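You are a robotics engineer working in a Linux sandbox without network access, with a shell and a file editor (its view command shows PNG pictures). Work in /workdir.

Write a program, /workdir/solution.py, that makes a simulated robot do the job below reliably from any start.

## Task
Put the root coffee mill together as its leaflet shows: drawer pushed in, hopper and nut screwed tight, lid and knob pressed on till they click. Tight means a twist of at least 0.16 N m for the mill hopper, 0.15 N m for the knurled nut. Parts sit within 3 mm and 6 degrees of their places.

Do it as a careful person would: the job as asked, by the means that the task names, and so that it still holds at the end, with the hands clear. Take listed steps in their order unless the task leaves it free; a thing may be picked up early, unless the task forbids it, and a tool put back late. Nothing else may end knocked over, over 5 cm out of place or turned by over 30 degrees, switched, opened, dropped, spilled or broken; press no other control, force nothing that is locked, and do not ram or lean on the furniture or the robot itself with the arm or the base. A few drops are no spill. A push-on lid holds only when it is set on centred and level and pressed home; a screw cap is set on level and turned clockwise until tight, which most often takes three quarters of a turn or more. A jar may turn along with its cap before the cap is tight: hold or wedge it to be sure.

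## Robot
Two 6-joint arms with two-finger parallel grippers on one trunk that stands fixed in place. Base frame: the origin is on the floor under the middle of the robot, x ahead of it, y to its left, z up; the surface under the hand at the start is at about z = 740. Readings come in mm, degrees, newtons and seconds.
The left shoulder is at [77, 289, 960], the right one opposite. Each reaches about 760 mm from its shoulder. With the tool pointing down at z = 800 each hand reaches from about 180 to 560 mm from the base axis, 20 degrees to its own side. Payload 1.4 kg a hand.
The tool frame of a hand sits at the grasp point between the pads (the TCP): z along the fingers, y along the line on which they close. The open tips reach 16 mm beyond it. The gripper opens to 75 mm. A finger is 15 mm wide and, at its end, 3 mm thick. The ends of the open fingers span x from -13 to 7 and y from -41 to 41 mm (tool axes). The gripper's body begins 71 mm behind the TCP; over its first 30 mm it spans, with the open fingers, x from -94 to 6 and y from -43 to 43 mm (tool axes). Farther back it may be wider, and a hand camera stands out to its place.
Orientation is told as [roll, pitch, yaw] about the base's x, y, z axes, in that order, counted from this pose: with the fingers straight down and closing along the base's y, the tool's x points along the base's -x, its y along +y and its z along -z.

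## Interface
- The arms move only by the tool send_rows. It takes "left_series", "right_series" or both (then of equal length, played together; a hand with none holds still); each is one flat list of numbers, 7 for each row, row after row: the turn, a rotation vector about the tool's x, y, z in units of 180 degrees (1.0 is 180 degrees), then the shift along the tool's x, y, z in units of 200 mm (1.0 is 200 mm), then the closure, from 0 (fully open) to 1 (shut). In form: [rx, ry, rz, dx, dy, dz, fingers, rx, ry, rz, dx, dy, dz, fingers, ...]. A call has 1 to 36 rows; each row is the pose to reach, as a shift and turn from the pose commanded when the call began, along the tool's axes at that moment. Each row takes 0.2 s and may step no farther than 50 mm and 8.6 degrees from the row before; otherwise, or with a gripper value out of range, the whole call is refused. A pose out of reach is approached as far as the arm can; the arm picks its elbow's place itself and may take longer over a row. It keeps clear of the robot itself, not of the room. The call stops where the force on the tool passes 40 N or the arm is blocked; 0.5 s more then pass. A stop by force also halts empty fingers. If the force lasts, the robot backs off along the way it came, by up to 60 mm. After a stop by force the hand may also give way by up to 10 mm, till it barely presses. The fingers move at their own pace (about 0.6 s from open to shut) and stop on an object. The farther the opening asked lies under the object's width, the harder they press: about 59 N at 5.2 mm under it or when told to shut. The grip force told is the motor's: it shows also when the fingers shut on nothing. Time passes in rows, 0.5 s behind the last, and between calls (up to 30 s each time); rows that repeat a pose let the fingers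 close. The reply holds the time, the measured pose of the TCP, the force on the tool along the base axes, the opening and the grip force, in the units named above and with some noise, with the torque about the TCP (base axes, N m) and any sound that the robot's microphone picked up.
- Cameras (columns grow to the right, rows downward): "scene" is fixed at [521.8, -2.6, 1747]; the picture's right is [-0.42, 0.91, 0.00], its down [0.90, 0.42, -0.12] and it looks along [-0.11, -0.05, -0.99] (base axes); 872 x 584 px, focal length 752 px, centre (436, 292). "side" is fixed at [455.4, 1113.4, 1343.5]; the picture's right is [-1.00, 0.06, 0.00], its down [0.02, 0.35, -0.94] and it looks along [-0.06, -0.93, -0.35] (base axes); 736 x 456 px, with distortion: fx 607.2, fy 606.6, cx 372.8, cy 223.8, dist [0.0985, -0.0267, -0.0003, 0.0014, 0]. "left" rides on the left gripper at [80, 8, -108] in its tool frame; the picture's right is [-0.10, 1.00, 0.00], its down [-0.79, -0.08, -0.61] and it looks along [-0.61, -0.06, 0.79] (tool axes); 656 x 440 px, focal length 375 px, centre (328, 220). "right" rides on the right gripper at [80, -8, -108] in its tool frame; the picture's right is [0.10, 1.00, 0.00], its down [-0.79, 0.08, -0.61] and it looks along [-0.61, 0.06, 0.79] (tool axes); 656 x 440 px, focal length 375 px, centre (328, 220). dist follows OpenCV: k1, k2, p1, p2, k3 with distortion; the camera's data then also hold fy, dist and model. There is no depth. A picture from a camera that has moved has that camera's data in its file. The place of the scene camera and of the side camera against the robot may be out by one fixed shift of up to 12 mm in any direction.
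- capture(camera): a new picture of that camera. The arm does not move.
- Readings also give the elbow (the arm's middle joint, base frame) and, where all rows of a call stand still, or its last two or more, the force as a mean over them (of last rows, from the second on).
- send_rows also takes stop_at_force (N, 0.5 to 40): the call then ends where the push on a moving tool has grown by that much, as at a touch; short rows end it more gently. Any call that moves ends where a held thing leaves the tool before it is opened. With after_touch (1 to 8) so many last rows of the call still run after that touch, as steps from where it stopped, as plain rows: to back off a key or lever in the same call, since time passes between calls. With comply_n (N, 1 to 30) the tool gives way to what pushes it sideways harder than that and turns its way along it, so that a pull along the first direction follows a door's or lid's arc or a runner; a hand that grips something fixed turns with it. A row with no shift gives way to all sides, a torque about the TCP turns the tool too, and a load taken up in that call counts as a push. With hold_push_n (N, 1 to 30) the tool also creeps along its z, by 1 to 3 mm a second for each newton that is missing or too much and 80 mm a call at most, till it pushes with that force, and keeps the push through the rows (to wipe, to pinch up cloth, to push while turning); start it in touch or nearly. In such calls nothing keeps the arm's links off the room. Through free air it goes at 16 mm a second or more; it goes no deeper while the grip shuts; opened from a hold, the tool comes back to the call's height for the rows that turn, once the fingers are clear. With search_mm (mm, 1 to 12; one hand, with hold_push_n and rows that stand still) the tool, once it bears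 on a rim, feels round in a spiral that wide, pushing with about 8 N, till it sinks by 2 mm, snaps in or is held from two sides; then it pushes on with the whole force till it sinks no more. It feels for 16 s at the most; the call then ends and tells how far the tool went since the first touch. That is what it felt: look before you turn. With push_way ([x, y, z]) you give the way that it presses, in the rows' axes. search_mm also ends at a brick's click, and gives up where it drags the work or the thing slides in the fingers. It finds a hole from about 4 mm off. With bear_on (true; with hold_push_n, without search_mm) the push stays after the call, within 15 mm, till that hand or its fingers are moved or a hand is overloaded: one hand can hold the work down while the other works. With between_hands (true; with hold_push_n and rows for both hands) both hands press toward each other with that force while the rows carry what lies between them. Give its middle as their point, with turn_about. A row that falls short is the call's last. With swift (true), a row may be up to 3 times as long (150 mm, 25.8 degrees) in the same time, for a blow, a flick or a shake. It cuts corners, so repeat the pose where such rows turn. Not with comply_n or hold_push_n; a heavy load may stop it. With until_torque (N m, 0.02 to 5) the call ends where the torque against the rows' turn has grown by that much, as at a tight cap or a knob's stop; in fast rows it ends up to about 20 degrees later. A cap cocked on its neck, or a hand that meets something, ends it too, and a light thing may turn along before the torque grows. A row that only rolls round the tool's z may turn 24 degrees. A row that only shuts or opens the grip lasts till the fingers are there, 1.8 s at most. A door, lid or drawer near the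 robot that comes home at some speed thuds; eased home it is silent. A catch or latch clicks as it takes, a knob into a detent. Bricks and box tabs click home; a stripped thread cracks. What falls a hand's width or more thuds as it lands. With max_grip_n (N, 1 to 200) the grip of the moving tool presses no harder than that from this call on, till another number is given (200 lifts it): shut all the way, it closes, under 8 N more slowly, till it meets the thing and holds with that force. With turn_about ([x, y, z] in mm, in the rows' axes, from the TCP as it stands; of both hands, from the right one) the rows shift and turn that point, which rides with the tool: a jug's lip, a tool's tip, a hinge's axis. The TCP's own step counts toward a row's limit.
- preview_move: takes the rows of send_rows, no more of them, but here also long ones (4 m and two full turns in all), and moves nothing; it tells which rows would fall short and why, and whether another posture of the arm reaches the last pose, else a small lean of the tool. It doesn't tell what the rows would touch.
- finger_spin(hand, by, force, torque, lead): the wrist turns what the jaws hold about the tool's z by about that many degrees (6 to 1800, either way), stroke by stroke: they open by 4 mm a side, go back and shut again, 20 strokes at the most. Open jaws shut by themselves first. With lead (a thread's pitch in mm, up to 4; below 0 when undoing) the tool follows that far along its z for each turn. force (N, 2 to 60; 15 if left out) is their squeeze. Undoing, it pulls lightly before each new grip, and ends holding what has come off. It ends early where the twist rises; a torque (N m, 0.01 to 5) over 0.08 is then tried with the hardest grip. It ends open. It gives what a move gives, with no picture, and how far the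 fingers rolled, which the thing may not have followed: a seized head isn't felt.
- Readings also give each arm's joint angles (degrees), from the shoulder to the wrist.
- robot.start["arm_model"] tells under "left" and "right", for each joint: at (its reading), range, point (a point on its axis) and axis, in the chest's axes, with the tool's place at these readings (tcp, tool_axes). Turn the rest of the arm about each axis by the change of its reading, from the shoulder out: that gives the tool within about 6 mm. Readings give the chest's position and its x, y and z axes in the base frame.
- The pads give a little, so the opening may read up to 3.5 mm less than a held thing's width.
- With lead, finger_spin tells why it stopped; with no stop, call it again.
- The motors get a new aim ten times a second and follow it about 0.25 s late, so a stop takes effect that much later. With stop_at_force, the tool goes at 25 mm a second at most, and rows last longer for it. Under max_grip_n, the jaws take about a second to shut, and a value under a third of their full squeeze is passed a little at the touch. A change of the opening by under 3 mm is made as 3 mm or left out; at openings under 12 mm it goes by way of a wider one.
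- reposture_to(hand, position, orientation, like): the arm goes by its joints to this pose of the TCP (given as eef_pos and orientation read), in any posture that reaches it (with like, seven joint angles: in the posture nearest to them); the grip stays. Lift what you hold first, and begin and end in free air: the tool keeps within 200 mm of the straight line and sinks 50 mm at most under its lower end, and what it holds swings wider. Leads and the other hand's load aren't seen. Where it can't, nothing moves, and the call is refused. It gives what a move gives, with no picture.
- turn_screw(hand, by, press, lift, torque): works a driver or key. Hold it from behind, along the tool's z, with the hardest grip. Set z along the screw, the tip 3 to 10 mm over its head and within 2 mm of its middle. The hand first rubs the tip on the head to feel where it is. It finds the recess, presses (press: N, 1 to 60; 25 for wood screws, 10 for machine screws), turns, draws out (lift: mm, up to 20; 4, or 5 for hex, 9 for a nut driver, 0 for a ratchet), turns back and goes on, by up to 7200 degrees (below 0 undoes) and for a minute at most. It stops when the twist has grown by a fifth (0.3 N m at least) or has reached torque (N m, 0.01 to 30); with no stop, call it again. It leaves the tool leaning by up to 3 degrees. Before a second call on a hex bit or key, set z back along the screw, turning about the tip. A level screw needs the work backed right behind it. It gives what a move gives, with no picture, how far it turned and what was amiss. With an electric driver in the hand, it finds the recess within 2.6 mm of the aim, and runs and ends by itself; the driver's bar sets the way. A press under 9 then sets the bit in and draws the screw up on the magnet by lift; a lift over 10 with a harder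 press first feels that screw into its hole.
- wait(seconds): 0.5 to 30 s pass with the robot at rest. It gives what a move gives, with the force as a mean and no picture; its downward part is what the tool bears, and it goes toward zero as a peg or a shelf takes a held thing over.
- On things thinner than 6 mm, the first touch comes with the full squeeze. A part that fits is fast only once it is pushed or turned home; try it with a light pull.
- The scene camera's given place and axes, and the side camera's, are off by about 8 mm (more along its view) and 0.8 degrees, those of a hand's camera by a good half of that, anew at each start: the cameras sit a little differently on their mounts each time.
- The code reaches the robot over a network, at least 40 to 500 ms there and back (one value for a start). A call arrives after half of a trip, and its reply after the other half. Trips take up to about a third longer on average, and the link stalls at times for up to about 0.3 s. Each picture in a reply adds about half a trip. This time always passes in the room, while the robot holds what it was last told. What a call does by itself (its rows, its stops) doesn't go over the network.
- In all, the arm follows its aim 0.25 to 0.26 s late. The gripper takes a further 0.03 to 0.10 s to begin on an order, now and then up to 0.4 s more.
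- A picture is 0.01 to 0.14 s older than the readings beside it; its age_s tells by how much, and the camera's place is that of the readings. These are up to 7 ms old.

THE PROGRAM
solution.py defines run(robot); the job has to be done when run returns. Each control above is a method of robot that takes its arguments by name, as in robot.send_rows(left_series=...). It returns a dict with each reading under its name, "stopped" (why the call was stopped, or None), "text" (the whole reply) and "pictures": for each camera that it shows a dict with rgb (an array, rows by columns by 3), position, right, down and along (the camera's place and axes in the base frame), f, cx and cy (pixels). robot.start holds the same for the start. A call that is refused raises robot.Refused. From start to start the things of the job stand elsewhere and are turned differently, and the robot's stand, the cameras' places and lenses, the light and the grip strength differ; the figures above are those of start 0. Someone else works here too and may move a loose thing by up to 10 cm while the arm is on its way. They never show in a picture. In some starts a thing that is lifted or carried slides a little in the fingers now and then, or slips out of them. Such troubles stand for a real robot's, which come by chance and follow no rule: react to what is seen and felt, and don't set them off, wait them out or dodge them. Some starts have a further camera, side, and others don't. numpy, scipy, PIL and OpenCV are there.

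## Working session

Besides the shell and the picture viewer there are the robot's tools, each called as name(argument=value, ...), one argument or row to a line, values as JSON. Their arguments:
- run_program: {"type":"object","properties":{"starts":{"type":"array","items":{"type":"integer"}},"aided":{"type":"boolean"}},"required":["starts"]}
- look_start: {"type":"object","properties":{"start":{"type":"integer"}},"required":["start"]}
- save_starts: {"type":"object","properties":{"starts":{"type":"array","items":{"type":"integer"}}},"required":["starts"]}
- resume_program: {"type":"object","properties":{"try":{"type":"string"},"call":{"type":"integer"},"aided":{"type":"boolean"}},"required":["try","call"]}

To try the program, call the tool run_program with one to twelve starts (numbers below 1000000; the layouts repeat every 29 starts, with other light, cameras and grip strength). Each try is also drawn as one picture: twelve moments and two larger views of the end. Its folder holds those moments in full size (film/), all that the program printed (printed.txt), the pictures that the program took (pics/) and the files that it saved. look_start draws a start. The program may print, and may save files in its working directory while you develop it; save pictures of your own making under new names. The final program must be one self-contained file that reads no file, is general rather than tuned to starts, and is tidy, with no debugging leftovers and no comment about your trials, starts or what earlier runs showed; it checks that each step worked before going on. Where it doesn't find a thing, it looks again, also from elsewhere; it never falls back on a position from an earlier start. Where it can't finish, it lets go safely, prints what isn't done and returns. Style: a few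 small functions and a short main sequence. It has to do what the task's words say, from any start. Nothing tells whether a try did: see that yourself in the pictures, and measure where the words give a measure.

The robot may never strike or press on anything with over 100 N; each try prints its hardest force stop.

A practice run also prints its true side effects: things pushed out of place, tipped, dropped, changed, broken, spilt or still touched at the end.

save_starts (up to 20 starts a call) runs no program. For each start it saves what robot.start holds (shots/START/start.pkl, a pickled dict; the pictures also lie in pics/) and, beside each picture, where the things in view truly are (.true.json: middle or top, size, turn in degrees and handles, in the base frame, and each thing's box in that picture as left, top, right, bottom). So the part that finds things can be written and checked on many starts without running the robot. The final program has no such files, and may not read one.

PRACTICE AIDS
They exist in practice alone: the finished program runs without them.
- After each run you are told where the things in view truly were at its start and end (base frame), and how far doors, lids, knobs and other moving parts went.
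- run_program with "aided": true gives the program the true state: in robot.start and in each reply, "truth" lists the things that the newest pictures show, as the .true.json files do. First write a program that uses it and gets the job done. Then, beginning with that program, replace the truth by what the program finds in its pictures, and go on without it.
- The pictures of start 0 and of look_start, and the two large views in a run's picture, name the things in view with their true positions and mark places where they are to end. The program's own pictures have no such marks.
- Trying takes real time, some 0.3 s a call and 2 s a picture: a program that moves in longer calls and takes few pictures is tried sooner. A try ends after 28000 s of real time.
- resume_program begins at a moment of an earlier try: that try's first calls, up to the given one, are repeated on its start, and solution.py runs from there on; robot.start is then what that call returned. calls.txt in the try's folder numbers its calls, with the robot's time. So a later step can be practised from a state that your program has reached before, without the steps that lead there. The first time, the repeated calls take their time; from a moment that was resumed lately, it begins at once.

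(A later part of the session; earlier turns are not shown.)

View /tmp/a.png

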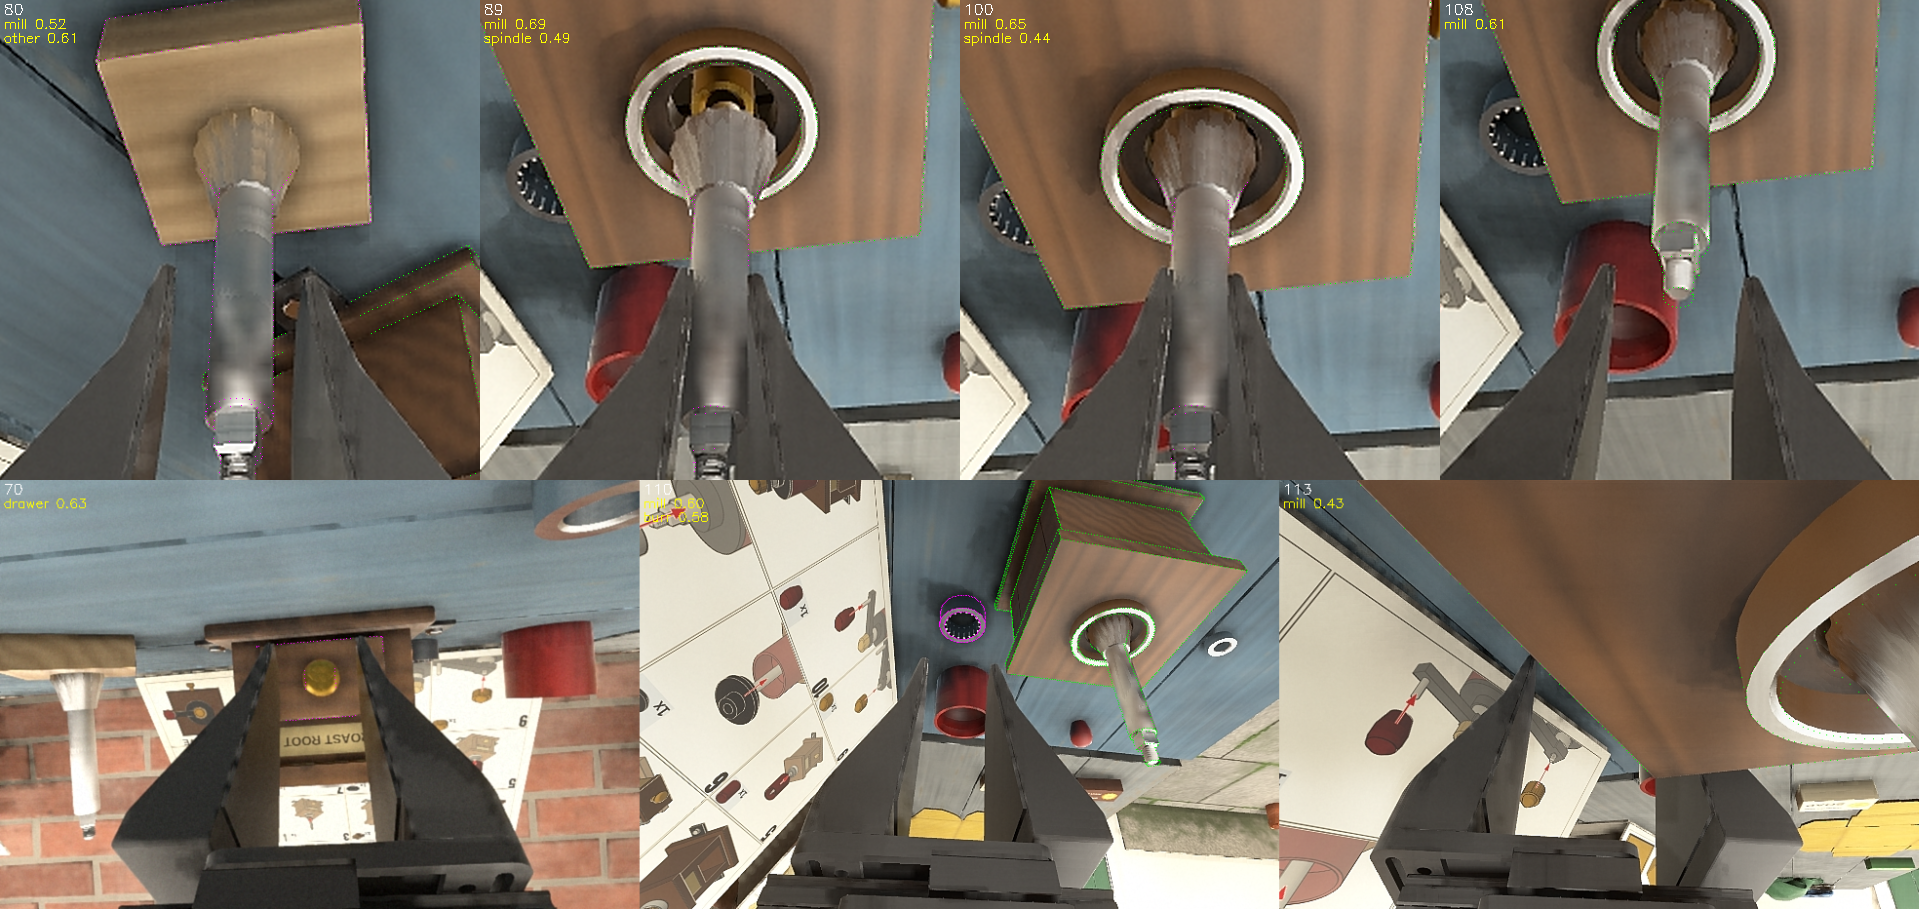

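```bash
cd /workdir && ls -la . src dev && wc -l src/*.py && cat src/1_geometry.py src/2_shapes.py
```

```text
.:
total 96
drwxr-xr-x  8 agent agent  4096 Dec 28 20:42 .
drwxr-xr-x 22 root  root   4096 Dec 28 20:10 ..
drwxr-xr-x  2 agent agent  4096 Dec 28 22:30 dev
drwxr-xr-x  2 agent agent  4096 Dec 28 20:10 pics
drwxr-xr-x 20 agent agent  4096 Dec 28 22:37 runs
drwxr-xr-x 31 agent agent  4096 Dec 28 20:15 shots
-rw-r--r--  1 agent agent 65266 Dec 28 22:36 solution.py
drwxr-xr-x  2 agent agent  4096 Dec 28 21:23 src
drwxr-xr-x  3 agent agent  4096 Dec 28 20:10 start0

dev:
total 124
drwxr-xr-x 2 agent agent  4096 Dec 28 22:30 .
drwxr-xr-x 8 agent agent  4096 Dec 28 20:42 ..
-rw-r--r-- 1 agent agent  3843 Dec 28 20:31 ba.py
-rwxr-xr-x 1 agent agent   241 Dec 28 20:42 build.sh
-rw-r--r-- 1 agent agent  3373 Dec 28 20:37 fing.py
-rw-r--r-- 1 agent agent  3091 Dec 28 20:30 geo.py
-rw-r--r-- 1 agent agent   842 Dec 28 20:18 kin.py
-rw-r--r-- 1 agent agent  2676 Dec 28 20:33 lib0.py
-rw-r--r-- 1 agent agent  2977 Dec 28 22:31 log.py
-rw-r--r-- 1 agent agent  1818 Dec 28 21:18 ov.py
-rw-r--r-- 1 agent agent   979 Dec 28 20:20 rd.py
-rw-r--r-- 1 agent agent  2794 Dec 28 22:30 refine.py
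-rw-r--r-- 1 agent agent 59467 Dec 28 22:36 sol.py
-rw-r--r-- 1 agent agent  1795 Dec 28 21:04 tdet.py
-rw-r--r-- 1 agent agent  1434 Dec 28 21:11 tplan.py
-rw-r--r-- 1 agent agent  5019 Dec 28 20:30 vis.py

src:
total 84
drwxr-xr-x 2 agent agent  4096 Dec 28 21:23 .
drwxr-xr-x 8 agent agent  4096 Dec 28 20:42 ..
-rw-r--r-- 1 agent agent  4089 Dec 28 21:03 1_geometry.py
-rw-r--r-- 1 agent agent  9203 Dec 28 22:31 2_shapes.py
-rw-r--r-- 1 agent agent 11509 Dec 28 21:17 3_vision.py
-rw-r--r-- 1 agent agent  8865 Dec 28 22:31 4_arm.py
-rw-r--r-- 1 agent agent  5488 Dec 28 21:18 5_bench.py
-rw-r--r-- 1 agent agent 12642 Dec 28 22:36 6_plan.py
-rw-r--r-- 1 agent agent  6828 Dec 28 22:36 7_hands.py
-rw-r--r-- 1 agent agent   843 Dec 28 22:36 8_job.py
  116 src/1_geometry.py
  190 src/2_shapes.py
  211 src/3_vision.py
  173 src/4_arm.py
  103 src/5_bench.py
  225 src/6_plan.py
  157 src/7_hands.py
   21 src/8_job.py
 1196 total
"""Assembles the root coffee mill.

The scene camera finds the mill and its parts. The hand cameras fit edge models of them, which
also tells how far each arm truly is from its readings. Lengths are in mm, angles in degrees.
"""
from dataclasses import dataclass, field

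import cv2
import numpy as np
from numpy.linalg import inv, norm
from scipy.spatial.transform import Rotation

TABLE = 740.0


class Trouble(Exception):
    """A step did not work."""


# ---------------------------------------------------------------- frames and kinematics

def shift(x=0.0, y=0.0, z=0.0):
    """4x4 translation; takes arrays too."""
    xyz = np.stack(np.broadcast_arrays(x, y, z), -1)
    pose = np.tile(np.eye(4), xyz.shape[:-1] + (1, 1))
    pose[..., :3, 3] = xyz
    return pose


def spin(axis, angle):
    """4x4 rotation about 'x', 'y' or 'z'; takes an array of angles too."""
    i, j = {'x': (1, 2), 'y': (2, 0), 'z': (0, 1)}[axis]
    angle = np.radians(angle)
    pose = np.tile(np.eye(4), angle.shape + (1, 1))
    pose[..., i, i] = pose[..., j, j] = np.cos(angle)
    pose[..., j, i], pose[..., i, j] = np.sin(angle), -np.sin(angle)
    return pose


def from_vector(vector):
    """Pose from a shift and a rotation vector."""
    pose = shift(*vector[:3])
    pose[:3, :3] = Rotation.from_rotvec(vector[3:], degrees=True).as_matrix()
    return pose


def to_vector(pose):
    return np.concatenate([pose[..., :3, 3], Rotation.from_matrix(pose[..., :3, :3]).as_rotvec(degrees=True)], -1)


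def difference(goal, pose):
    """Shift and turn from a pose to a goal, in base axes."""
    return np.concatenate([(goal - pose)[..., :3, 3], to_vector(goal @ inv(pose))[..., 3:]], -1)


def apply(pose, points):
    return np.asarray(points) @ np.swapaxes(pose[..., :3, :3], -1, -2) + pose[..., None, :3, 3]


def upright(x, y, z=TABLE, yaw=0.0):
    return shift(x, y, z) @ spin('z', yaw)


def bearing(vector):
    return np.degrees(np.arctan2(vector[..., 1], vector[..., 0]))


def yaw_of(pose):
    return bearing(pose[..., :2, 0])


def tilt_of(pose):
    return np.degrees(np.arccos(np.clip(pose[2, 2], -1, 1)))


def wrap(angle, period=360):
    return (angle + period / 2) % period - period / 2


DOWN = spin('y', 180)
SHOULDER = {'left': np.array([60.0, 300.0, 960.0]), 'right': np.array([60.0, -300.0, 960.0])}
UPPER_ARM, FOREARM, STRAIGHT_ELBOW = 264.0, np.hypot(245, 60), 13.76
WRIST, WRIST_TO_TCP = 74.1, shift(44, 0, 166.2)
JOINT_LOW = np.array([-140, -80, STRAIGHT_ELBOW + 5, -87, -87, -117])
JOINT_HIGH = np.array([140, 115, 170, 87, 87, 117])


def forward(side, q):
    """TCP pose at these six joint angles."""
    q = np.moveaxis(q, -1, 0)
    return (shift(*SHOULDER[side]) @ spin('z', q[0]) @ shift(20) @ spin('y', q[1]) @ shift(z=UPPER_ARM)
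            @ spin('y', q[2] - 90) @ shift(245, 0, 60) @ spin('y', q[3] - 90) @ shift(z=-WRIST)
            @ spin('x', q[4]) @ spin('z', -q[5]) @ DOWN @ WRIST_TO_TCP)


def inverse(side, pose):
    """Joint angles for TCP poses; an elbow under STRAIGHT_ELBOW tells how far a pose is out of reach."""
    wrist = (pose @ inv(WRIST_TO_TCP))[..., :3, 3] - SHOULDER[side]
    base = bearing(wrist)
    local = spin('z', -base) @ pose
    lean = np.arctan2(local[..., 0, 2], -local[..., 2, 2])
    out = norm(wrist[..., :2], axis=-1) - 20 - WRIST * np.sin(lean)
    up = wrist[..., 2] + WRIST * np.cos(lean)
    cosine = (out ** 2 + up ** 2 - UPPER_ARM ** 2 - FOREARM ** 2) / (2 * UPPER_ARM * FOREARM)
    bend = np.arccos(np.clip(cosine, -1, 1))
    shoulder = np.degrees(np.arctan2(out, up) - np.arctan2(FOREARM * np.sin(bend), UPPER_ARM + FOREARM * np.cos(bend)))
    elbow = np.degrees(bend) + STRAIGHT_ELBOW - 100 * np.maximum(cosine - 1, 0)
    hand = spin('y', np.degrees(lean)) @ local
    return np.stack([base, shoulder, elbow, 180 - shoulder - elbow - np.degrees(lean),
                     np.degrees(np.arcsin(np.clip(local[..., 1, 2], -1, 1))),
                     np.degrees(np.arctan2(hand[..., 0, 1], -hand[..., 0, 0]))], -1)


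def room_to_limits(q):
    return np.minimum(q - JOINT_LOW, JOINT_HIGH - q).min(-1)


# ---------------------------------------------------------------- shapes of the things

@dataclass
class Box:
    colour: str
    x: tuple
    y: tuple
    z: tuple

    def corners(self):
        return np.array([(x, y, z) for x in self.x for y in self.y for z in self.z], float)

    def hides(self, points, rays):
        low, high = np.array([self.x, self.y, self.z]).T
        a, b = (low + 0.12 - points) / rays, (high - 0.12 - points) / rays
        return np.maximum(np.minimum(a, b).max(1), 0) < np.minimum(np.maximum(a, b).min(1), 1)

    def holds(self, points):
        low, high = np.array([self.x, self.y, self.z]).T
        return ((points > low) & (points < high)).all(1)

    def distance(self, points):
        low, high = np.array([self.x, self.y, self.z]).T
        return signed_distance(np.maximum(low - points, points - high))

    def edges(self, eye):
        corners = self.corners()
        return [line(corners[i], corners[i | bit]) for bit in (1, 2, 4) for i in range(8) if not i & bit]


@dataclass
class Round:
    """A cylinder, tube or cone about z. rims names its sharp circles: b(ottom), t(op), h(ole)."""
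    colour: str
    z: tuple
    radius: tuple
    rims: str = ''
    hole: float = 0.0
    x: float = 0.0

    def corners(self):
        return np.vstack([circle(r, z, self.x, 24)[:, :3] for r, z in zip(self.radius, self.z)])

    def hides(self, points, rays):
        flat, along = points[:, :2] - (self.x, 0), rays[:, :2]
        a, b = ((z - points[:, 2]) / rays[:, 2] for z in (self.z[0] + 0.12, self.z[1] - 0.12))
        enter, leave = np.maximum(np.minimum(a, b), 0), np.minimum(np.maximum(a, b), 1)
        nearest = np.clip(-(flat * along).sum(1) / (along ** 2).sum(1), enter, np.maximum(enter, leave))
        hit, widest = False, 0
        for t in (nearest, enter, leave):
            radius = norm(flat + along * t[:, None], axis=1)
            hit |= radius < np.interp(points[:, 2] + t * rays[:, 2], self.z, self.radius) - 0.2
            widest = np.maximum(widest, radius)
        return (enter < leave) & hit & (widest > self.hole + 0.12)

    def distance(self, points):
        x, y, z = points.T
        return signed_distance(np.c_[np.hypot(x - self.x, y) - max(self.radius),
                                     np.maximum(self.z[0] - z, z - self.z[1])])

    def edges(self, eye):
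        (z0, z1), (r0, r1) = self.z, self.radius
        rims = {'b': (r0, z0), 't': (r1, z1), 'h': (self.hole, z1)}
        found = [circle(*rims[rim], self.x) for rim in self.rims]
        cosine = (r0 + (r1 - r0) * (eye[2] - z0) / (z1 - z0)) / np.hypot(eye[0] - self.x, eye[1])
        for sign in (-1, 1) if abs(cosine) < 1 else ():
            angle = np.arctan2(eye[1], eye[0] - self.x) + sign * np.arccos(cosine)
            ends = [(self.x + r * np.cos(angle), r * np.sin(angle), z) for r, z in zip(self.radius, self.z)]
            found.append(line(*ends))
        return found


@dataclass
class Placed:
    """A whole shape as one solid of a larger shape."""
    shape: list
    pose: np.ndarray

    def hides(self, points, rays):
        return hidden(points, (points + rays)[0], [(self.shape, self.pose)])

    def edges(self, eye):
        edges = outline(self.shape, apply(inv(self.pose), [eye])[0])
        return [np.c_[apply(self.pose, edges[:, :3]), edges[:, 3:] @ self.pose[:3, :3].T]]


def signed_distance(beyond):
    return norm(np.maximum(beyond, 0), axis=1) + np.minimum(beyond.max(1), 0)


def corners_of(shape):
    return np.vstack([solid.corners() for solid in shape])


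def line(a, b, step=1.5):
    """Points along a line, each with its direction."""
    a, b = np.array(a, float), np.array(b, float)
    count = max(2, int(norm(b - a) / step))
    points = a + np.outer((np.arange(count) + 0.5) / count, b - a)
    return np.c_[points, np.tile((b - a) / norm(b - a), (count, 1))]


def circle(radius, z, x=0.0, count=None):
    angle = np.linspace(0, 2 * np.pi, count or int(4.5 * radius + 8), endpoint=False)
    cos, sin = np.cos(angle), np.sin(angle)
    return np.c_[x + radius * cos, radius * sin, z + 0 * cos, -sin, cos, 0 * cos]


def lathe(colour, profile):
    """A smooth body from (z, radius) pairs."""
    return [Round(colour, (z0, z1), (r0, r1), 'b' if z0 == 0 else '')
            for (z0, r0), (z1, r1) in zip(profile, profile[1:])]


def hidden(points, eye, things):
    """Which points the (shape, pose) pairs hide from the eye."""
    result = np.zeros(len(points), bool)
    for shape, pose in things:
        local = apply(inv(pose), points)
        rays = apply(inv(pose), [eye]) - local + 1e-7
        for solid in shape:
            result |= solid.hides(local, rays)
    return result


def outline(shape, eye):
    """Edge points of a shape with their directions; seams between flush boxes are left out."""
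    boxes = [solid for solid in shape if isinstance(solid, Box)]
    found = [edge for solid in shape if not isinstance(solid, Box) for edge in solid.edges(eye)]
    if boxes:
        edges = np.vstack([edge for box in boxes for edge in box.edges(eye)])
        a, b = np.roll(edges[:, 3:], 1, 1) * 0.05, np.roll(edges[:, 3:], 2, 1) * 0.05
        filled = sum(np.any([box.holds(edges[:, :3] + step) for box in boxes], 0).astype(int)
                     for step in (a + b, a - b, b - a, -a - b))
        found.append(edges[filled % 2 == 1])
    return np.vstack(found)


BODY = [Box('wood', (-53.9, 53.9), (-53.9, 53.9), (0, 7.6)), Box('wood', (-44, 44), (-26, 26), (7.6, 11.2)),
        Box('wood', (-44, 44), (-44, -26), (7.6, 70.4)), Box('wood', (-44, 44), (26, 44), (7.6, 70.4)),
        Box('wood', (-44, -34), (-26, 26), (11.2, 45.2)), Box('wood', (-44, 44), (-26, 26), (45.2, 70.4)),
        Box('wood', (44, 44.2), (-25.3, 25.3), (52, 63.7)), Box('wood', (-50, 50), (-50, 50), (70.4, 80)),
        Round('steel', (80, 87.9), (23.05, 23.05), 'th', 19.2)]
LUGS = [Box('iron', (-11, 11), (-75, -53), (0, 2)), Box('iron', (-11, 11), (53, 75), (0, 2))]
BLOCK = [Box('wood', (-28, 28), (-28, 28), (0, 16.7))]
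LEAFLET, LEAFLET_LEAN = [Box('paper', (-150, 0), (-210, 210), (0, 320))], spin('y', -34)
SHELF = [Box('dark', (-80, 160), (-410, 410), (TABLE, 893))]
SHAPES = {
    'drawer': [Box('wood', (-49, 25.2), (-25, -21.5), (0, 30)), Box('wood', (-49, 25.2), (21.5, 25), (0, 30)),
               Box('wood', (-49, -45.2), (-21.5, 21.5), (0, 30)), Box('wood', (-45.2, 25.2), (-21.5, 21.5), (0, 3.5)),
               Box('wood', (25.2, 31.7), (-29, 29), (0, 35.6)), Round('gold', (13, 23), (6.5, 6.5), x=42)],
    'spindle': [Round('steel', (0, 15), (4, 4)), Round('steel', (15, 28), (12.5, 7)),
                Round('steel', (28, 88), (6, 6), 't'), Box('steel', (-3.6, 3.6), (-3.6, 3.6), (88, 95)),
                Round('steel', (95, 103), (3, 3), 't')],
    'burr': [Round('iron', (0, 16), (18.9, 18.9), 'bth', 14.9)],
    'hopper': [Round('red', (0, 50), (29, 29), 'bth', 26)],
    'lid': [Round('iron', (0, 5), (25.5, 25.5), 'b'), Round('iron', (5, 8.8), (29, 29), 'bt', 6.3),
            Round('iron', (8.8, 17.8), (13, 13), 'bth', 6.3)],
    'spacer': [Round('steel', (0, 9), (11.1, 11.1), 'bth', 7)],
    'crank': [Box('iron', (-10, -3.9), (-10, 10), (0, 7.8)), Box('iron', (3.9, 10), (-10, 10), (0, 7.8)),
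              Box('iron', (-3.9, 3.9), (-10, -3.9), (0, 7.8)), Box('iron', (-3.9, 3.9), (3.9, 10), (0, 7.8)),
              Box('iron', (10, 74), (-6.1, 6.1), (0, 7.3)), Round('steel', (7.3, 25), (3, 3), 't', x=65.5)],
    'nut': [Round('gold', (0, 10.8), (12.4, 12.4), 'bt')] + lathe('gold', [(10.8, 8.3), (14, 6.5), (17, 1.5)]),
    'knob': lathe('red', [(0, 8.6), (9, 11.4), (18, 12.3), (23, 11.8), (27, 7.7), (29, 1)]),
}

# One finger as the hand camera sees it, in tool axes, y counted from its pad.
FINGER = np.array([(-46, 2, -30), (-7.9, -0.3, 13.1), (4.6, 0.3, 16.2), (6, 2.6, 15.3), (5.9, 7.5, -11.8),
                   (6.2, 23.2, -50.3), (6.2, 24, -70), (6.2, 0, -70), (-60, 0, -45)])
RAIL = np.array([(x, y, z) for x in (7, -10) for y in (-70, 70) for z in (-56, -90)])
MOUNT = {side: shift(79.85, 7.95 * sign, -108.2) @ spin('z', 90 + 5.6 * sign) @ spin('x', -37.72)
         for side, sign in (('left', 1), ('right', -1))}


def fingers(gap):
    return [(FINGER + (0, gap / 2, 0)) * (1, sign, 1) for sign in (-1, 1)]


def hand_points(gap, mount):
    """Points on the hand in tool axes, and the room that each needs."""
    levels = np.array([-15, -7, 2, 12, 22, 32, 42, 52])
    front, thick = np.interp(levels, (-15, 30, 52), (-9, -47, -92)), np.interp(levels, (-15, 12, 52), (3.5, 7.5, 24))
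    finger = [(x, sign * (gap / 2 + y), -z) for z, far, outer in zip(levels, front, thick) for sign in (-1, 1)
              for x in np.linspace(6, far, int(3 - far / 14)) for y in (0, outer)]
    palm = [(x, y, -71) for x in np.linspace(-94, 6, 7) for y in np.linspace(-45, 45, 7)]
    wrist = [circle(radius, z, -44, 12)[:, :3] for radius, z in ((45, -100), (35, -140), (50, -190), (50, -240))]
    camera = apply(mount, Box('dark', (-11, 11), (-11, 11), (-24, -2)).corners())
    points = np.vstack([finger, palm, *wrist, camera, [(x, 0, -114) for x in range(0, 80, 15)]])
    return points, np.where(np.arange(len(points)) < len(finger), 1.0, 4.0)
```

```bash
cd /workdir && cat src/3_vision.py src/4_arm.py
```

```text
# ---------------------------------------------------------------- pictures

# log red/blue, log green/blue and log brightness against the table's paint, and their spread
COLOURS = {'table': ((0, 0, -0.1), (0.07, 0.05, 0.4)), 'dark': ((0.1, 0.03, -1.2), (0.25, 0.15, 0.4)),
           'iron': ((0.24, 0.08, -0.4), (0.08, 0.05, 0.35)), 'steel': ((0.26, 0.1, 0.5), (0.13, 0.07, 0.35)),
           'wood': ((0.64, 0.29, -0.2), (0.16, 0.09, 0.5)), 'red': ((0.95, 0.1, -0.5), (0.3, 0.09, 0.6)),
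           'gold': ((1.15, 0.76, -0.1), (0.35, 0.22, 0.6))}


class View:
    """A picture with its camera's pose; blind marks the pixels that the hand itself covers."""

    def __init__(self, picture, pose=None):
        self.rgb = np.asarray(picture['rgb'], np.float32)
        self.focal, self.centre = picture['f'], np.array([picture['cx'], picture['cy']]) - 0.5
        self.pose = pose
        if pose is None:
            self.pose = shift(*picture['position'])
            self.pose[:3, :3] = np.array([picture['right'], picture['down'], picture['along']]).T
        self.blind = np.zeros(self.rgb.shape[:2], np.uint8)
        self._slopes, self._colours = {}, None

    def pixels(self, points):
        local = apply(inv(self.pose), points)
        return local[..., :2] / np.maximum(local[..., 2:], 10) * self.focal + self.centre

    def on_level(self, pixels, z):
        rays = np.c_[(pixels - self.centre) / self.focal, np.ones(len(pixels))] @ self.pose[:3, :3].T
        return self.pose[:3, 3] + rays * (z - self.pose[2, 3]) / rays[:, 2:]

    def sample(self, image, pixels, outside=0):
        maps = pixels.astype(np.float32).reshape(len(pixels), -1, 2)
        return cv2.remap(image, maps, None, cv2.INTER_LINEAR, borderValue=outside)

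    def sees(self, points):
        return self.sample(self.blind, self.pixels(points), outside=1)[:, 0] == 0

    def contrast(self, pixels, normals, blur=0.7):
        """Slope of the colours across an edge: all of it, and its excess over the slope along the edge."""
        if blur not in self._slopes:
            smooth = cv2.GaussianBlur(np.sqrt(self.rgb + 8), (0, 0), blur)
            self._slopes[blur] = [cv2.Scharr(smooth, -1, i, 1 - i) * blur / 22 for i in (1, 0)]
        gx, gy = (self.sample(slope, pixels) for slope in self._slopes[blur])
        nx, ny = normals.T.astype(np.float32)[:, :, None, None]
        across, along = norm(gx * nx + gy * ny, axis=2), norm(gx * ny - gy * nx, axis=2)
        return across, np.maximum(across - along, 0)

    def colours(self):
        """For each colour, how likely each pixel shows it."""
        if self._colours is None:
            log = np.log(cv2.GaussianBlur(self.rgb, (0, 0), 0.8) + 6)
            tone = np.dstack([log[..., 0] - log[..., 2], log[..., 1] - log[..., 2], log.mean(2)])
            lit = tone[tone[..., 2] > np.percentile(tone[..., 2], 20)][::7]
            paint = np.percentile(lit, 6, axis=0)
            for _ in range(4):
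                paint = np.median(lit[abs(lit[:, 0] - paint[0]) < 0.07], axis=0)
            odds = {name: np.exp(-0.5 * (((tone - paint - mean) / spread) ** 2).sum(2)).astype(np.float32)
                    for name, (mean, spread) in COLOURS.items()}
            total = sum(odds.values()) + 0.005
            self._colours = {name: odd / total for name, odd in odds.items()}
        return self._colours


def fill(image, pixels, value):
    hull = cv2.convexHull(np.round(np.clip(pixels, -2000, 3000) * 16).astype(np.int32))
    cv2.fillConvexPoly(image, hull, value, shift=4)


def paint(view, shape, pose, image, corner=(0, 0)):
    """Draws a shape into an image as numbers of colours, counted from 1."""
    names = list(COLOURS)
    for solid in shape:
        fill(image, view.pixels(apply(pose, solid.corners())) - corner, 1 + names.index(solid.colour))
        if 'h' in getattr(solid, 'rims', '') and solid.colour != 'red':
            hole = circle(solid.hole * 0.85, solid.z[1])[:, :3]
            fill(image, view.pixels(apply(pose, hole)) - corner, 1 + names.index('dark'))


def likeness(view, shape, pose, slack):
    """How well the colours of a shape on the table match near this pose: (score, better pose)."""
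    scale = view.focal / norm(pose[:3, 3] - view.pose[:3, 3])
    pixels = view.pixels(apply(pose, corners_of(shape)))
    rim, slack = int(7 * scale) + 1, int(slack * scale) + 1
    low, high = np.floor(pixels.min(0)).astype(int) - rim, np.ceil(pixels.max(0)).astype(int) + rim
    if (high - low).max() > 700:
        return 0.0, pose
    drawn = np.zeros((high - low)[::-1], np.uint8)
    paint(view, shape, pose, drawn, low)
    around = cv2.distanceTransform((drawn == 0).astype(np.uint8), cv2.DIST_L2, 3)
    window = np.dstack(np.meshgrid(*(np.arange(a - slack, b + slack) for a, b in zip(low, high))))
    known = 1 - view.sample(view.blind, window, outside=1).astype(np.float32)
    colours = view.colours()

    def share(image, region):
        image = known * view.sample(image, window) + 0.4 * (1 - known)
        return cv2.matchTemplate(image, region.astype(np.float32), cv2.TM_CCORR) / region.sum()

    regions = {name: drawn == 1 + i for i, name in enumerate(COLOURS) if (drawn == 1 + i).any()}
    weights = {name: np.sqrt(region.sum()) for name, region in regions.items()}
    images = {**colours, 'dark': colours['dark'] + 0.6 * (colours['table'] + colours['iron']),
              'iron': colours['iron'] + 0.5 * colours['dark']}
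    inside = sum(weights[name] * share(images[name], region) for name, region in regions.items())
    main = max(weights, key=weights.get)
    outside = share(colours['table'] + 0.5 * (1 - colours['table'] - colours[main]), (around > 1) & (around < rim))
    _, score, _, best = cv2.minMaxLoc(inside / sum(weights.values()) * outside)
    middle = apply(pose, [(0, 0, shape[-1].z[1] / 2)])
    moved = view.on_level(view.pixels(middle) + best - slack, middle[0, 2]) - middle
    return score, shift(*moved[0]) @ pose


def search(view, shape, near, radius, period, claimed=0):
    """Poses of a shape on the table by its colours, best first. period: its symmetry in yaw, 0 if round."""
    corners = corners_of(shape)
    size, middle = np.sort(np.ptp(corners[:, :2], axis=0)), (corners.min(0) + corners.max(0)) / 2
    steps = np.arange(-radius, radius + 1, 2.0)
    grid = np.dstack([*np.meshgrid(near[0] + steps, near[1] + steps), np.full((len(steps),) * 2, TABLE + middle[2])])
    colours, pixels = view.colours(), view.pixels(grid)
    wanted = view.sample(colours[shape[0].colour] * ((view.blind | claimed) == 0), pixels)
    table = view.sample(colours['table'], pixels)
    response = cv2.GaussianBlur(wanted, (0, 0), size[0] / 7) * cv2.GaussianBlur(table, (0, 0), size[1] / 3)
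    peaks = (response == cv2.dilate(response, np.ones((11, 11)))) & (response > 0.02)
    found = []
    for x, y, _ in grid[peaks][np.argsort(-response[peaks])[:14]]:
        starts = [upright(x, y, yaw=yaw) @ shift(-middle[0]) for yaw in range(0, period or 1, 15)]
        found.append(max((likeness(view, shape, pose, size[1] / 3 + 4) for pose in starts), key=lambda f: f[0]))
    found = sorted(found, key=lambda f: -f[0])[:4]
    for step in (7, 3):
        turns = [spin('z', yaw) for yaw in ((-step, 0, step) if period else (0,))]
        found = [max((likeness(view, shape, pose @ turn, 6) for turn in turns), key=lambda f: f[0])
                 for _, pose in found]
    return sorted(found, key=lambda f: -f[0])


@dataclass
class Fit:
    pose: np.ndarray
    certainty: np.ndarray    # information matrix of a small move in the thing's own axes
    support: float           # share of its visible edge points that the picture confirms
    count: int               # number of visible edge points


def edges_in_view(view, shape, pose, others):
    eye = view.pose[:3, 3]
    edges = shape if isinstance(shape, np.ndarray) else outline(shape, apply(inv(pose), [eye])[0])
    points = apply(pose, edges[:, :3])
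    solids = [] if isinstance(shape, np.ndarray) else [(shape, pose)]
    return edges[view.sees(points) & ~hidden(points, eye, solids + list(others))]


def project_edges(view, edges, pose):
    """Pixels and normals of edge points, and how the pixels follow a small move of the thing."""
    pixels = view.pixels(apply(pose, edges[:, :3]))
    along = view.pixels(apply(pose, edges[:, :3] + 0.1 * edges[:, 3:])) - pixels
    normals = along[:, ::-1] * (1, -1) / (norm(along, axis=1, keepdims=True) + 1e-9)
    moved = [view.pixels(apply(pose @ from_vector(0.01 * step), edges[:, :3])) for step in np.eye(6)]
    return pixels, normals, np.stack([(m - pixels) / 0.01 for m in moved], -1)


def nearest_edges(view, pixels, normals, width):
    """Distance to the likeliest edge along each normal, and its weight."""
    offsets = np.arange(-width - 1, width + 1.1, 0.5)
    slope, strength = view.contrast(pixels[:, None] + normals[:, None] * offsets[:, None], normals)
    peak = (slope[:, 1:-1] >= slope[:, :-2]) & (slope[:, 1:-1] > slope[:, 2:])
    strength = strength[:, 1:-1] * peak
    best = (strength / (strength + 0.25) * np.exp(-0.5 * (offsets[1:-1] / (0.6 * width)) ** 2)).argmax(1)
    rows = np.arange(len(best))
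    left, top, right = (slope[rows, best + i] for i in range(3))
    distance = offsets[best + 1] + 0.25 * np.clip((right - left) / np.maximum(2 * top - left - right, 1e-6), -1, 1)
    strength = strength[rows, best] ** 2
    return distance, strength / (strength + 0.015) / (1 + (distance / max(0.6, width / 4)) ** 2) ** 1.5


def rough_fit(view, edges, pose, doubt):
    """Random search within the doubt for the move that lays most edge points on edges."""
    random = np.random.default_rng(0)
    pixels, normals, follow = project_edges(view, edges[::len(edges) // 160 + 1], pose)
    mean, cover = np.zeros(6), doubt
    for blur in (3, 3, 1.5, 1.5, 1.5, 0.7):
        moves = np.vstack([mean, random.multivariate_normal(mean, cover, 1200)])
        strength = view.contrast(pixels[:, None] + np.einsum('nik,mk->nmi', follow, moves), normals, blur)[1]
        score = (strength / (strength + 0.2)).mean(0) - 0.003 * (moves @ inv(doubt) * moves).sum(1)
        best = moves[np.argsort(-score)[:30]]
        mean, cover = best[:5].mean(0), np.cov(best.T) + 0.1 * cover
    return pose @ from_vector(best[0])


def spread(*sigmas):
    return np.diag(np.square(sigmas, dtype=float))


def fit(view, shape, guess, doubt, others=()):
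    """Lays a shape's edges on the picture; doubt is the covariance of the guess in its own axes."""
    best = Fit(guess, np.zeros((6, 6)), 0.0, 0)
    prior = inv(doubt)
    edges = edges_in_view(view, shape, guess, others)
    for pose in (guess, rough_fit(view, edges, guess, doubt)) if len(edges) > 12 else ():
        for step, width in enumerate((5, 4, 4, 3, 3, 2, 2, 2, 2)):
            if step % 3 == 0:
                edges = edges_in_view(view, shape, pose, others)
            if len(edges) <= 12:
                break
            pixels, normals, follow = project_edges(view, edges, pose)
            distance, weight = nearest_edges(view, pixels, normals, width)
            rows = np.einsum('ni,nik->nk', normals, follow)
            certainty = rows.T @ (rows * weight[:, None])
            pull = rows.T @ (weight * distance) + prior @ to_vector(inv(pose) @ guess)
            pose = pose @ from_vector(np.linalg.solve(certainty + prior, pull))
        else:
            best = max(best, Fit(pose, certainty, weight.mean(), len(edges)), key=lambda f: f.support)
    return best


# ---------------------------------------------------------------- the arms

ROW_LIMIT = np.array([45.0, 8.0])
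STIFFNESS = np.array([80, 80, 80, 10, 10, 10.0])    # N m per radian
# How far the arm may be from its readings: six joint offsets and the shift of its base.
ERROR_SPREAD = np.array([2, 2, 2, 2, 2, 2, 15, 15, 3.0])


def jacobian(function, x):
    """How a pose follows the entries of x, in base axes."""
    return difference(function(x + 1e-3 * np.eye(len(x))), function(x)).T / 1e-3


def step_sizes(poses):
    """Length and turn of each step of a path."""
    steps = to_vector(inv(poses[:-1]) @ poses[1:])
    return np.c_[norm(steps[:, :3], axis=1), norm(steps[:, 3:], axis=1)]


def resample(path, marks, places):
    return np.stack([np.interp(places, marks, joint) for joint in path.T], -1)


class Arm:
    """An arm with its readings, the estimate of its errors, and moves that make up for its friction."""

    def __init__(self, robot, side):
        self.robot, self.side = robot, side
        self.errors, self.doubt = np.zeros(len(ERROR_SPREAD)), np.diag(ERROR_SPREAD ** 2)
        self.closure, self.mount = 0.0, MOUNT[side]
        self.read(robot.start)
        self.seen_at = self.command = self.q
        self.droop, self.droop_doubt = np.zeros(6), 0.1

    def read(self, reply):
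        side = self.side
        sign = 1 if side == 'right' else -1
        q = np.delete(reply[side + '_joint angles'], 2) * (sign, 1, 1, 1, -sign, sign) + (0, 0, 0, 0, 90 * sign, 0)
        follow = jacobian(lambda angles: forward(side, angles), q)[:3]
        missing = reply[side + '_eef_pos'] - forward(side, q)[:3, 3]
        self.q = q + follow.T @ np.linalg.solve(follow @ follow.T + np.eye(3), missing)
        self.gap, self.force = reply[side + '_finger_gap'], np.array(reply[side + '_contact_force'])
        self.reply = reply

    def pose_at(self, q, errors=None):
        """True TCP pose at these joint readings."""
        errors = self.errors if errors is None else errors
        return shift(*errors[..., 6:9].T) @ forward(self.side, q + errors[..., :6])

    def joints_for(self, poses):
        return inverse(self.side, shift(*-self.errors[6:9]) @ poses) - self.errors[:6]

    @property
    def pose(self):
        return self.pose_at(self.q)

    def play(self, aims, **options):
        """Commands joint angles, one row each unless they lie too far apart."""
        aims = np.vstack([self.command, aims])
        marks = np.r_[0, np.cumsum(np.ceil((step_sizes(forward(self.side, aims)) / ROW_LIMIT).max(1) + 1e-6))]
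        poses = forward(self.side, resample(aims, marks, np.arange(marks[-1] + 1)))
        self.command = aims[-1]
        for first in range(0, len(poses) - 1, 36):
            moves = to_vector(inv(poses[first]) @ poses[first + 1:first + 37])
            rows = np.c_[moves[:, 3:] / 180, moves[:, :3] / 200, np.full(len(moves), self.closure)]
            self.read(self.robot.send_rows(**{self.side + '_series': rows.ravel().tolist()}, **options))
            if self.reply['stopped']:
                self.command, self.droop_doubt = self.q + self.droop, 9.0
                break

    def tremor(self, rows):
        """A fading to and fro of the command, about as wide as the joints' friction, which keeps them from sticking."""
        reach = norm(self.pose[:2, 3] - SHOULDER[self.side][:2])
        fading = np.interp(np.arange(rows), (rows - 13, rows - 2, rows - 1), (1.3, 0.9, 0))
        signs = (-1.0) ** (np.arange(rows)[::-1] + 1 >> 1)
        return np.outer(fading * signs, (0.35, 0.5 + 0.0021 * reach, -0.95, 0.85, 0.75, 0.55))

    def follow(self, path, speed=30.0, free=True):
        """Follows joint angles at so many mm a row. A move that ends free shows how far the arm droops."""
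        start = self.command - self.droop
        path = np.vstack([start, path])
        path = resample(path, np.arange(len(path)), np.linspace(0, len(path) - 1, 4 * len(path) - 3))
        marks = np.r_[0, np.cumsum((step_sizes(forward(self.side, path)) / (speed, speed / 4.5)).max(1) + 1e-6)]
        count = int(marks[-1]) + 2
        pace = np.r_[np.minimum(np.minimum(np.arange(count), np.arange(count)[::-1]) + 1, 3), np.zeros(12)]
        aims = resample(path, marks, marks[-1] * np.cumsum(pace) / pace.sum()) + self.droop
        rows = len(aims) if speed < 15 else 13
        aims[-rows:] += self.tremor(rows)
        self.play(aims)
        if self.reply['stopped']:
            raise Trouble(f'the {self.side} arm was stopped: {self.reply["stopped"]}')
        self.droop_doubt += 0.07 ** 2 + (0.02 * abs(path[-1] - start).max()) ** 2
        if free:
            share = self.droop_doubt / (self.droop_doubt + 0.1 ** 2)
            self.droop = self.droop + share * (path[-1] - self.q)
            self.droop_doubt *= 1 - share

    def move(self, goal, point=np.eye(4), speed=8.0, free=True):
        """Moves a frame on the tool straight to a goal."""
        start = self.pose @ point
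        way = to_vector(inv(start) @ goal)
        poses = np.array([start @ from_vector(way * share) for share in np.linspace(0.2, 1, 5)])
        path = self.joints_for(poses @ inv(point))
        if room_to_limits(path[-1]) < -3:
            raise Trouble(f'a pose is out of reach of the {self.side} arm')
        self.follow(path, speed, free)

    def is_at(self, goal, point, within):
        """Whether a frame on the tool is at a goal: sideways, in height and in angle."""
        error = difference(goal, self.pose @ point)
        return norm(error[:2]) < within[0] and abs(error[2]) < within[1] and norm(error[3:]) < within[2]

    def settle(self, goal, point=np.eye(4), within=(0.6, 2.0, 1.0), tries=4):
        for _ in range(tries):
            if not self.is_at(goal, point, within):
                self.move(goal, point)

    def preload(self, force, point=np.eye(4)):
        """How far the command must lie beyond the joints for a frame on the tool to push with a force."""
        levers = jacobian(lambda q: self.pose_at(q) @ point, self.q)[:3] * np.degrees(1e-3)
        return np.degrees(force @ levers / STIFFNESS)

    def set_gap(self, gap, **options):
        self.closure = float(np.clip(1 - gap / 75, 0, 1))
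        self.play([self.command] * 2, **options)

    def look(self):
        """A picture of the hand camera, placed by the present estimate."""
        picture = self.robot.capture(camera=self.side)['pictures'][self.side]
        view = View(picture, self.mount)
        for outline_points in [*fingers(self.gap), RAIL]:
            fill(view.blind, view.pixels(outline_points), 1)
        view.blind = cv2.dilate(view.blind, np.ones((7, 7), np.uint8))
        view.pose = self.pose @ self.mount
        return view

    def calibrate_camera(self):
        """Finds how the camera sits on the hand from the outline of the fingers."""
        view = View(self.robot.capture(camera=self.side)['pictures'][self.side], MOUNT[self.side])
        edges = np.vstack([line(a, b) for finger in fingers(self.gap) for a, b in zip(finger[:5], finger[1:6])])
        found = fit(view, edges, np.eye(4), spread(4.5, 3, 5.5, 0.25, 0.25, 0.25))
        self.mount = inv(found.pose) @ MOUNT[self.side]
        return found.support

    def appearance(self, pose):
        """How a thing at this pose seems to move with each of the arm's errors."""
        moved = self.pose @ inv(self.pose_at(self.q, self.errors + 1e-3 * np.eye(len(self.errors)))) @ pose
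        return to_vector(inv(pose) @ moved).T / 1e-3

    def observe(self, view, shape, pose, freedom, others=(), guess=None, least=0.3):
        """Fits a thing that is at this pose but for its freedom, and corrects the errors, the view and that pose.

        Returns None if the picture does not confirm the thing.
        """
        travelled, self.seen_at = min(abs(self.q - self.seen_at).max(), 60), self.q
        self.doubt[:6, :6] += np.eye(6) * (0.07 ** 2 + (0.01 * travelled) ** 2)
        follow = self.appearance(pose)
        doubt = follow @ self.doubt @ follow.T + freedom
        found = fit(view, shape, pose if guess is None else guess, doubt, others)
        if found.support < least:
            return None
        in_tool, start, offset = inv(self.pose) @ found.pose, self.errors, np.zeros(6)
        noise = inv(found.certainty / 3 + 1e-4 * np.eye(6))
        for _ in range(3):
            follow, now = self.appearance(pose), pose @ from_vector(offset)
            gain = inv(follow @ self.doubt @ follow.T + freedom + noise)
            miss = to_vector(inv(now) @ self.pose @ in_tool) + follow @ (self.errors - start) + offset
            self.errors, offset = start + self.doubt @ follow.T @ gain @ miss, freedom @ gain @ miss
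        self.doubt -= self.doubt @ follow.T @ gain @ follow @ self.doubt
        view.pose = self.pose @ self.mount
        return pose @ from_vector(offset)
```

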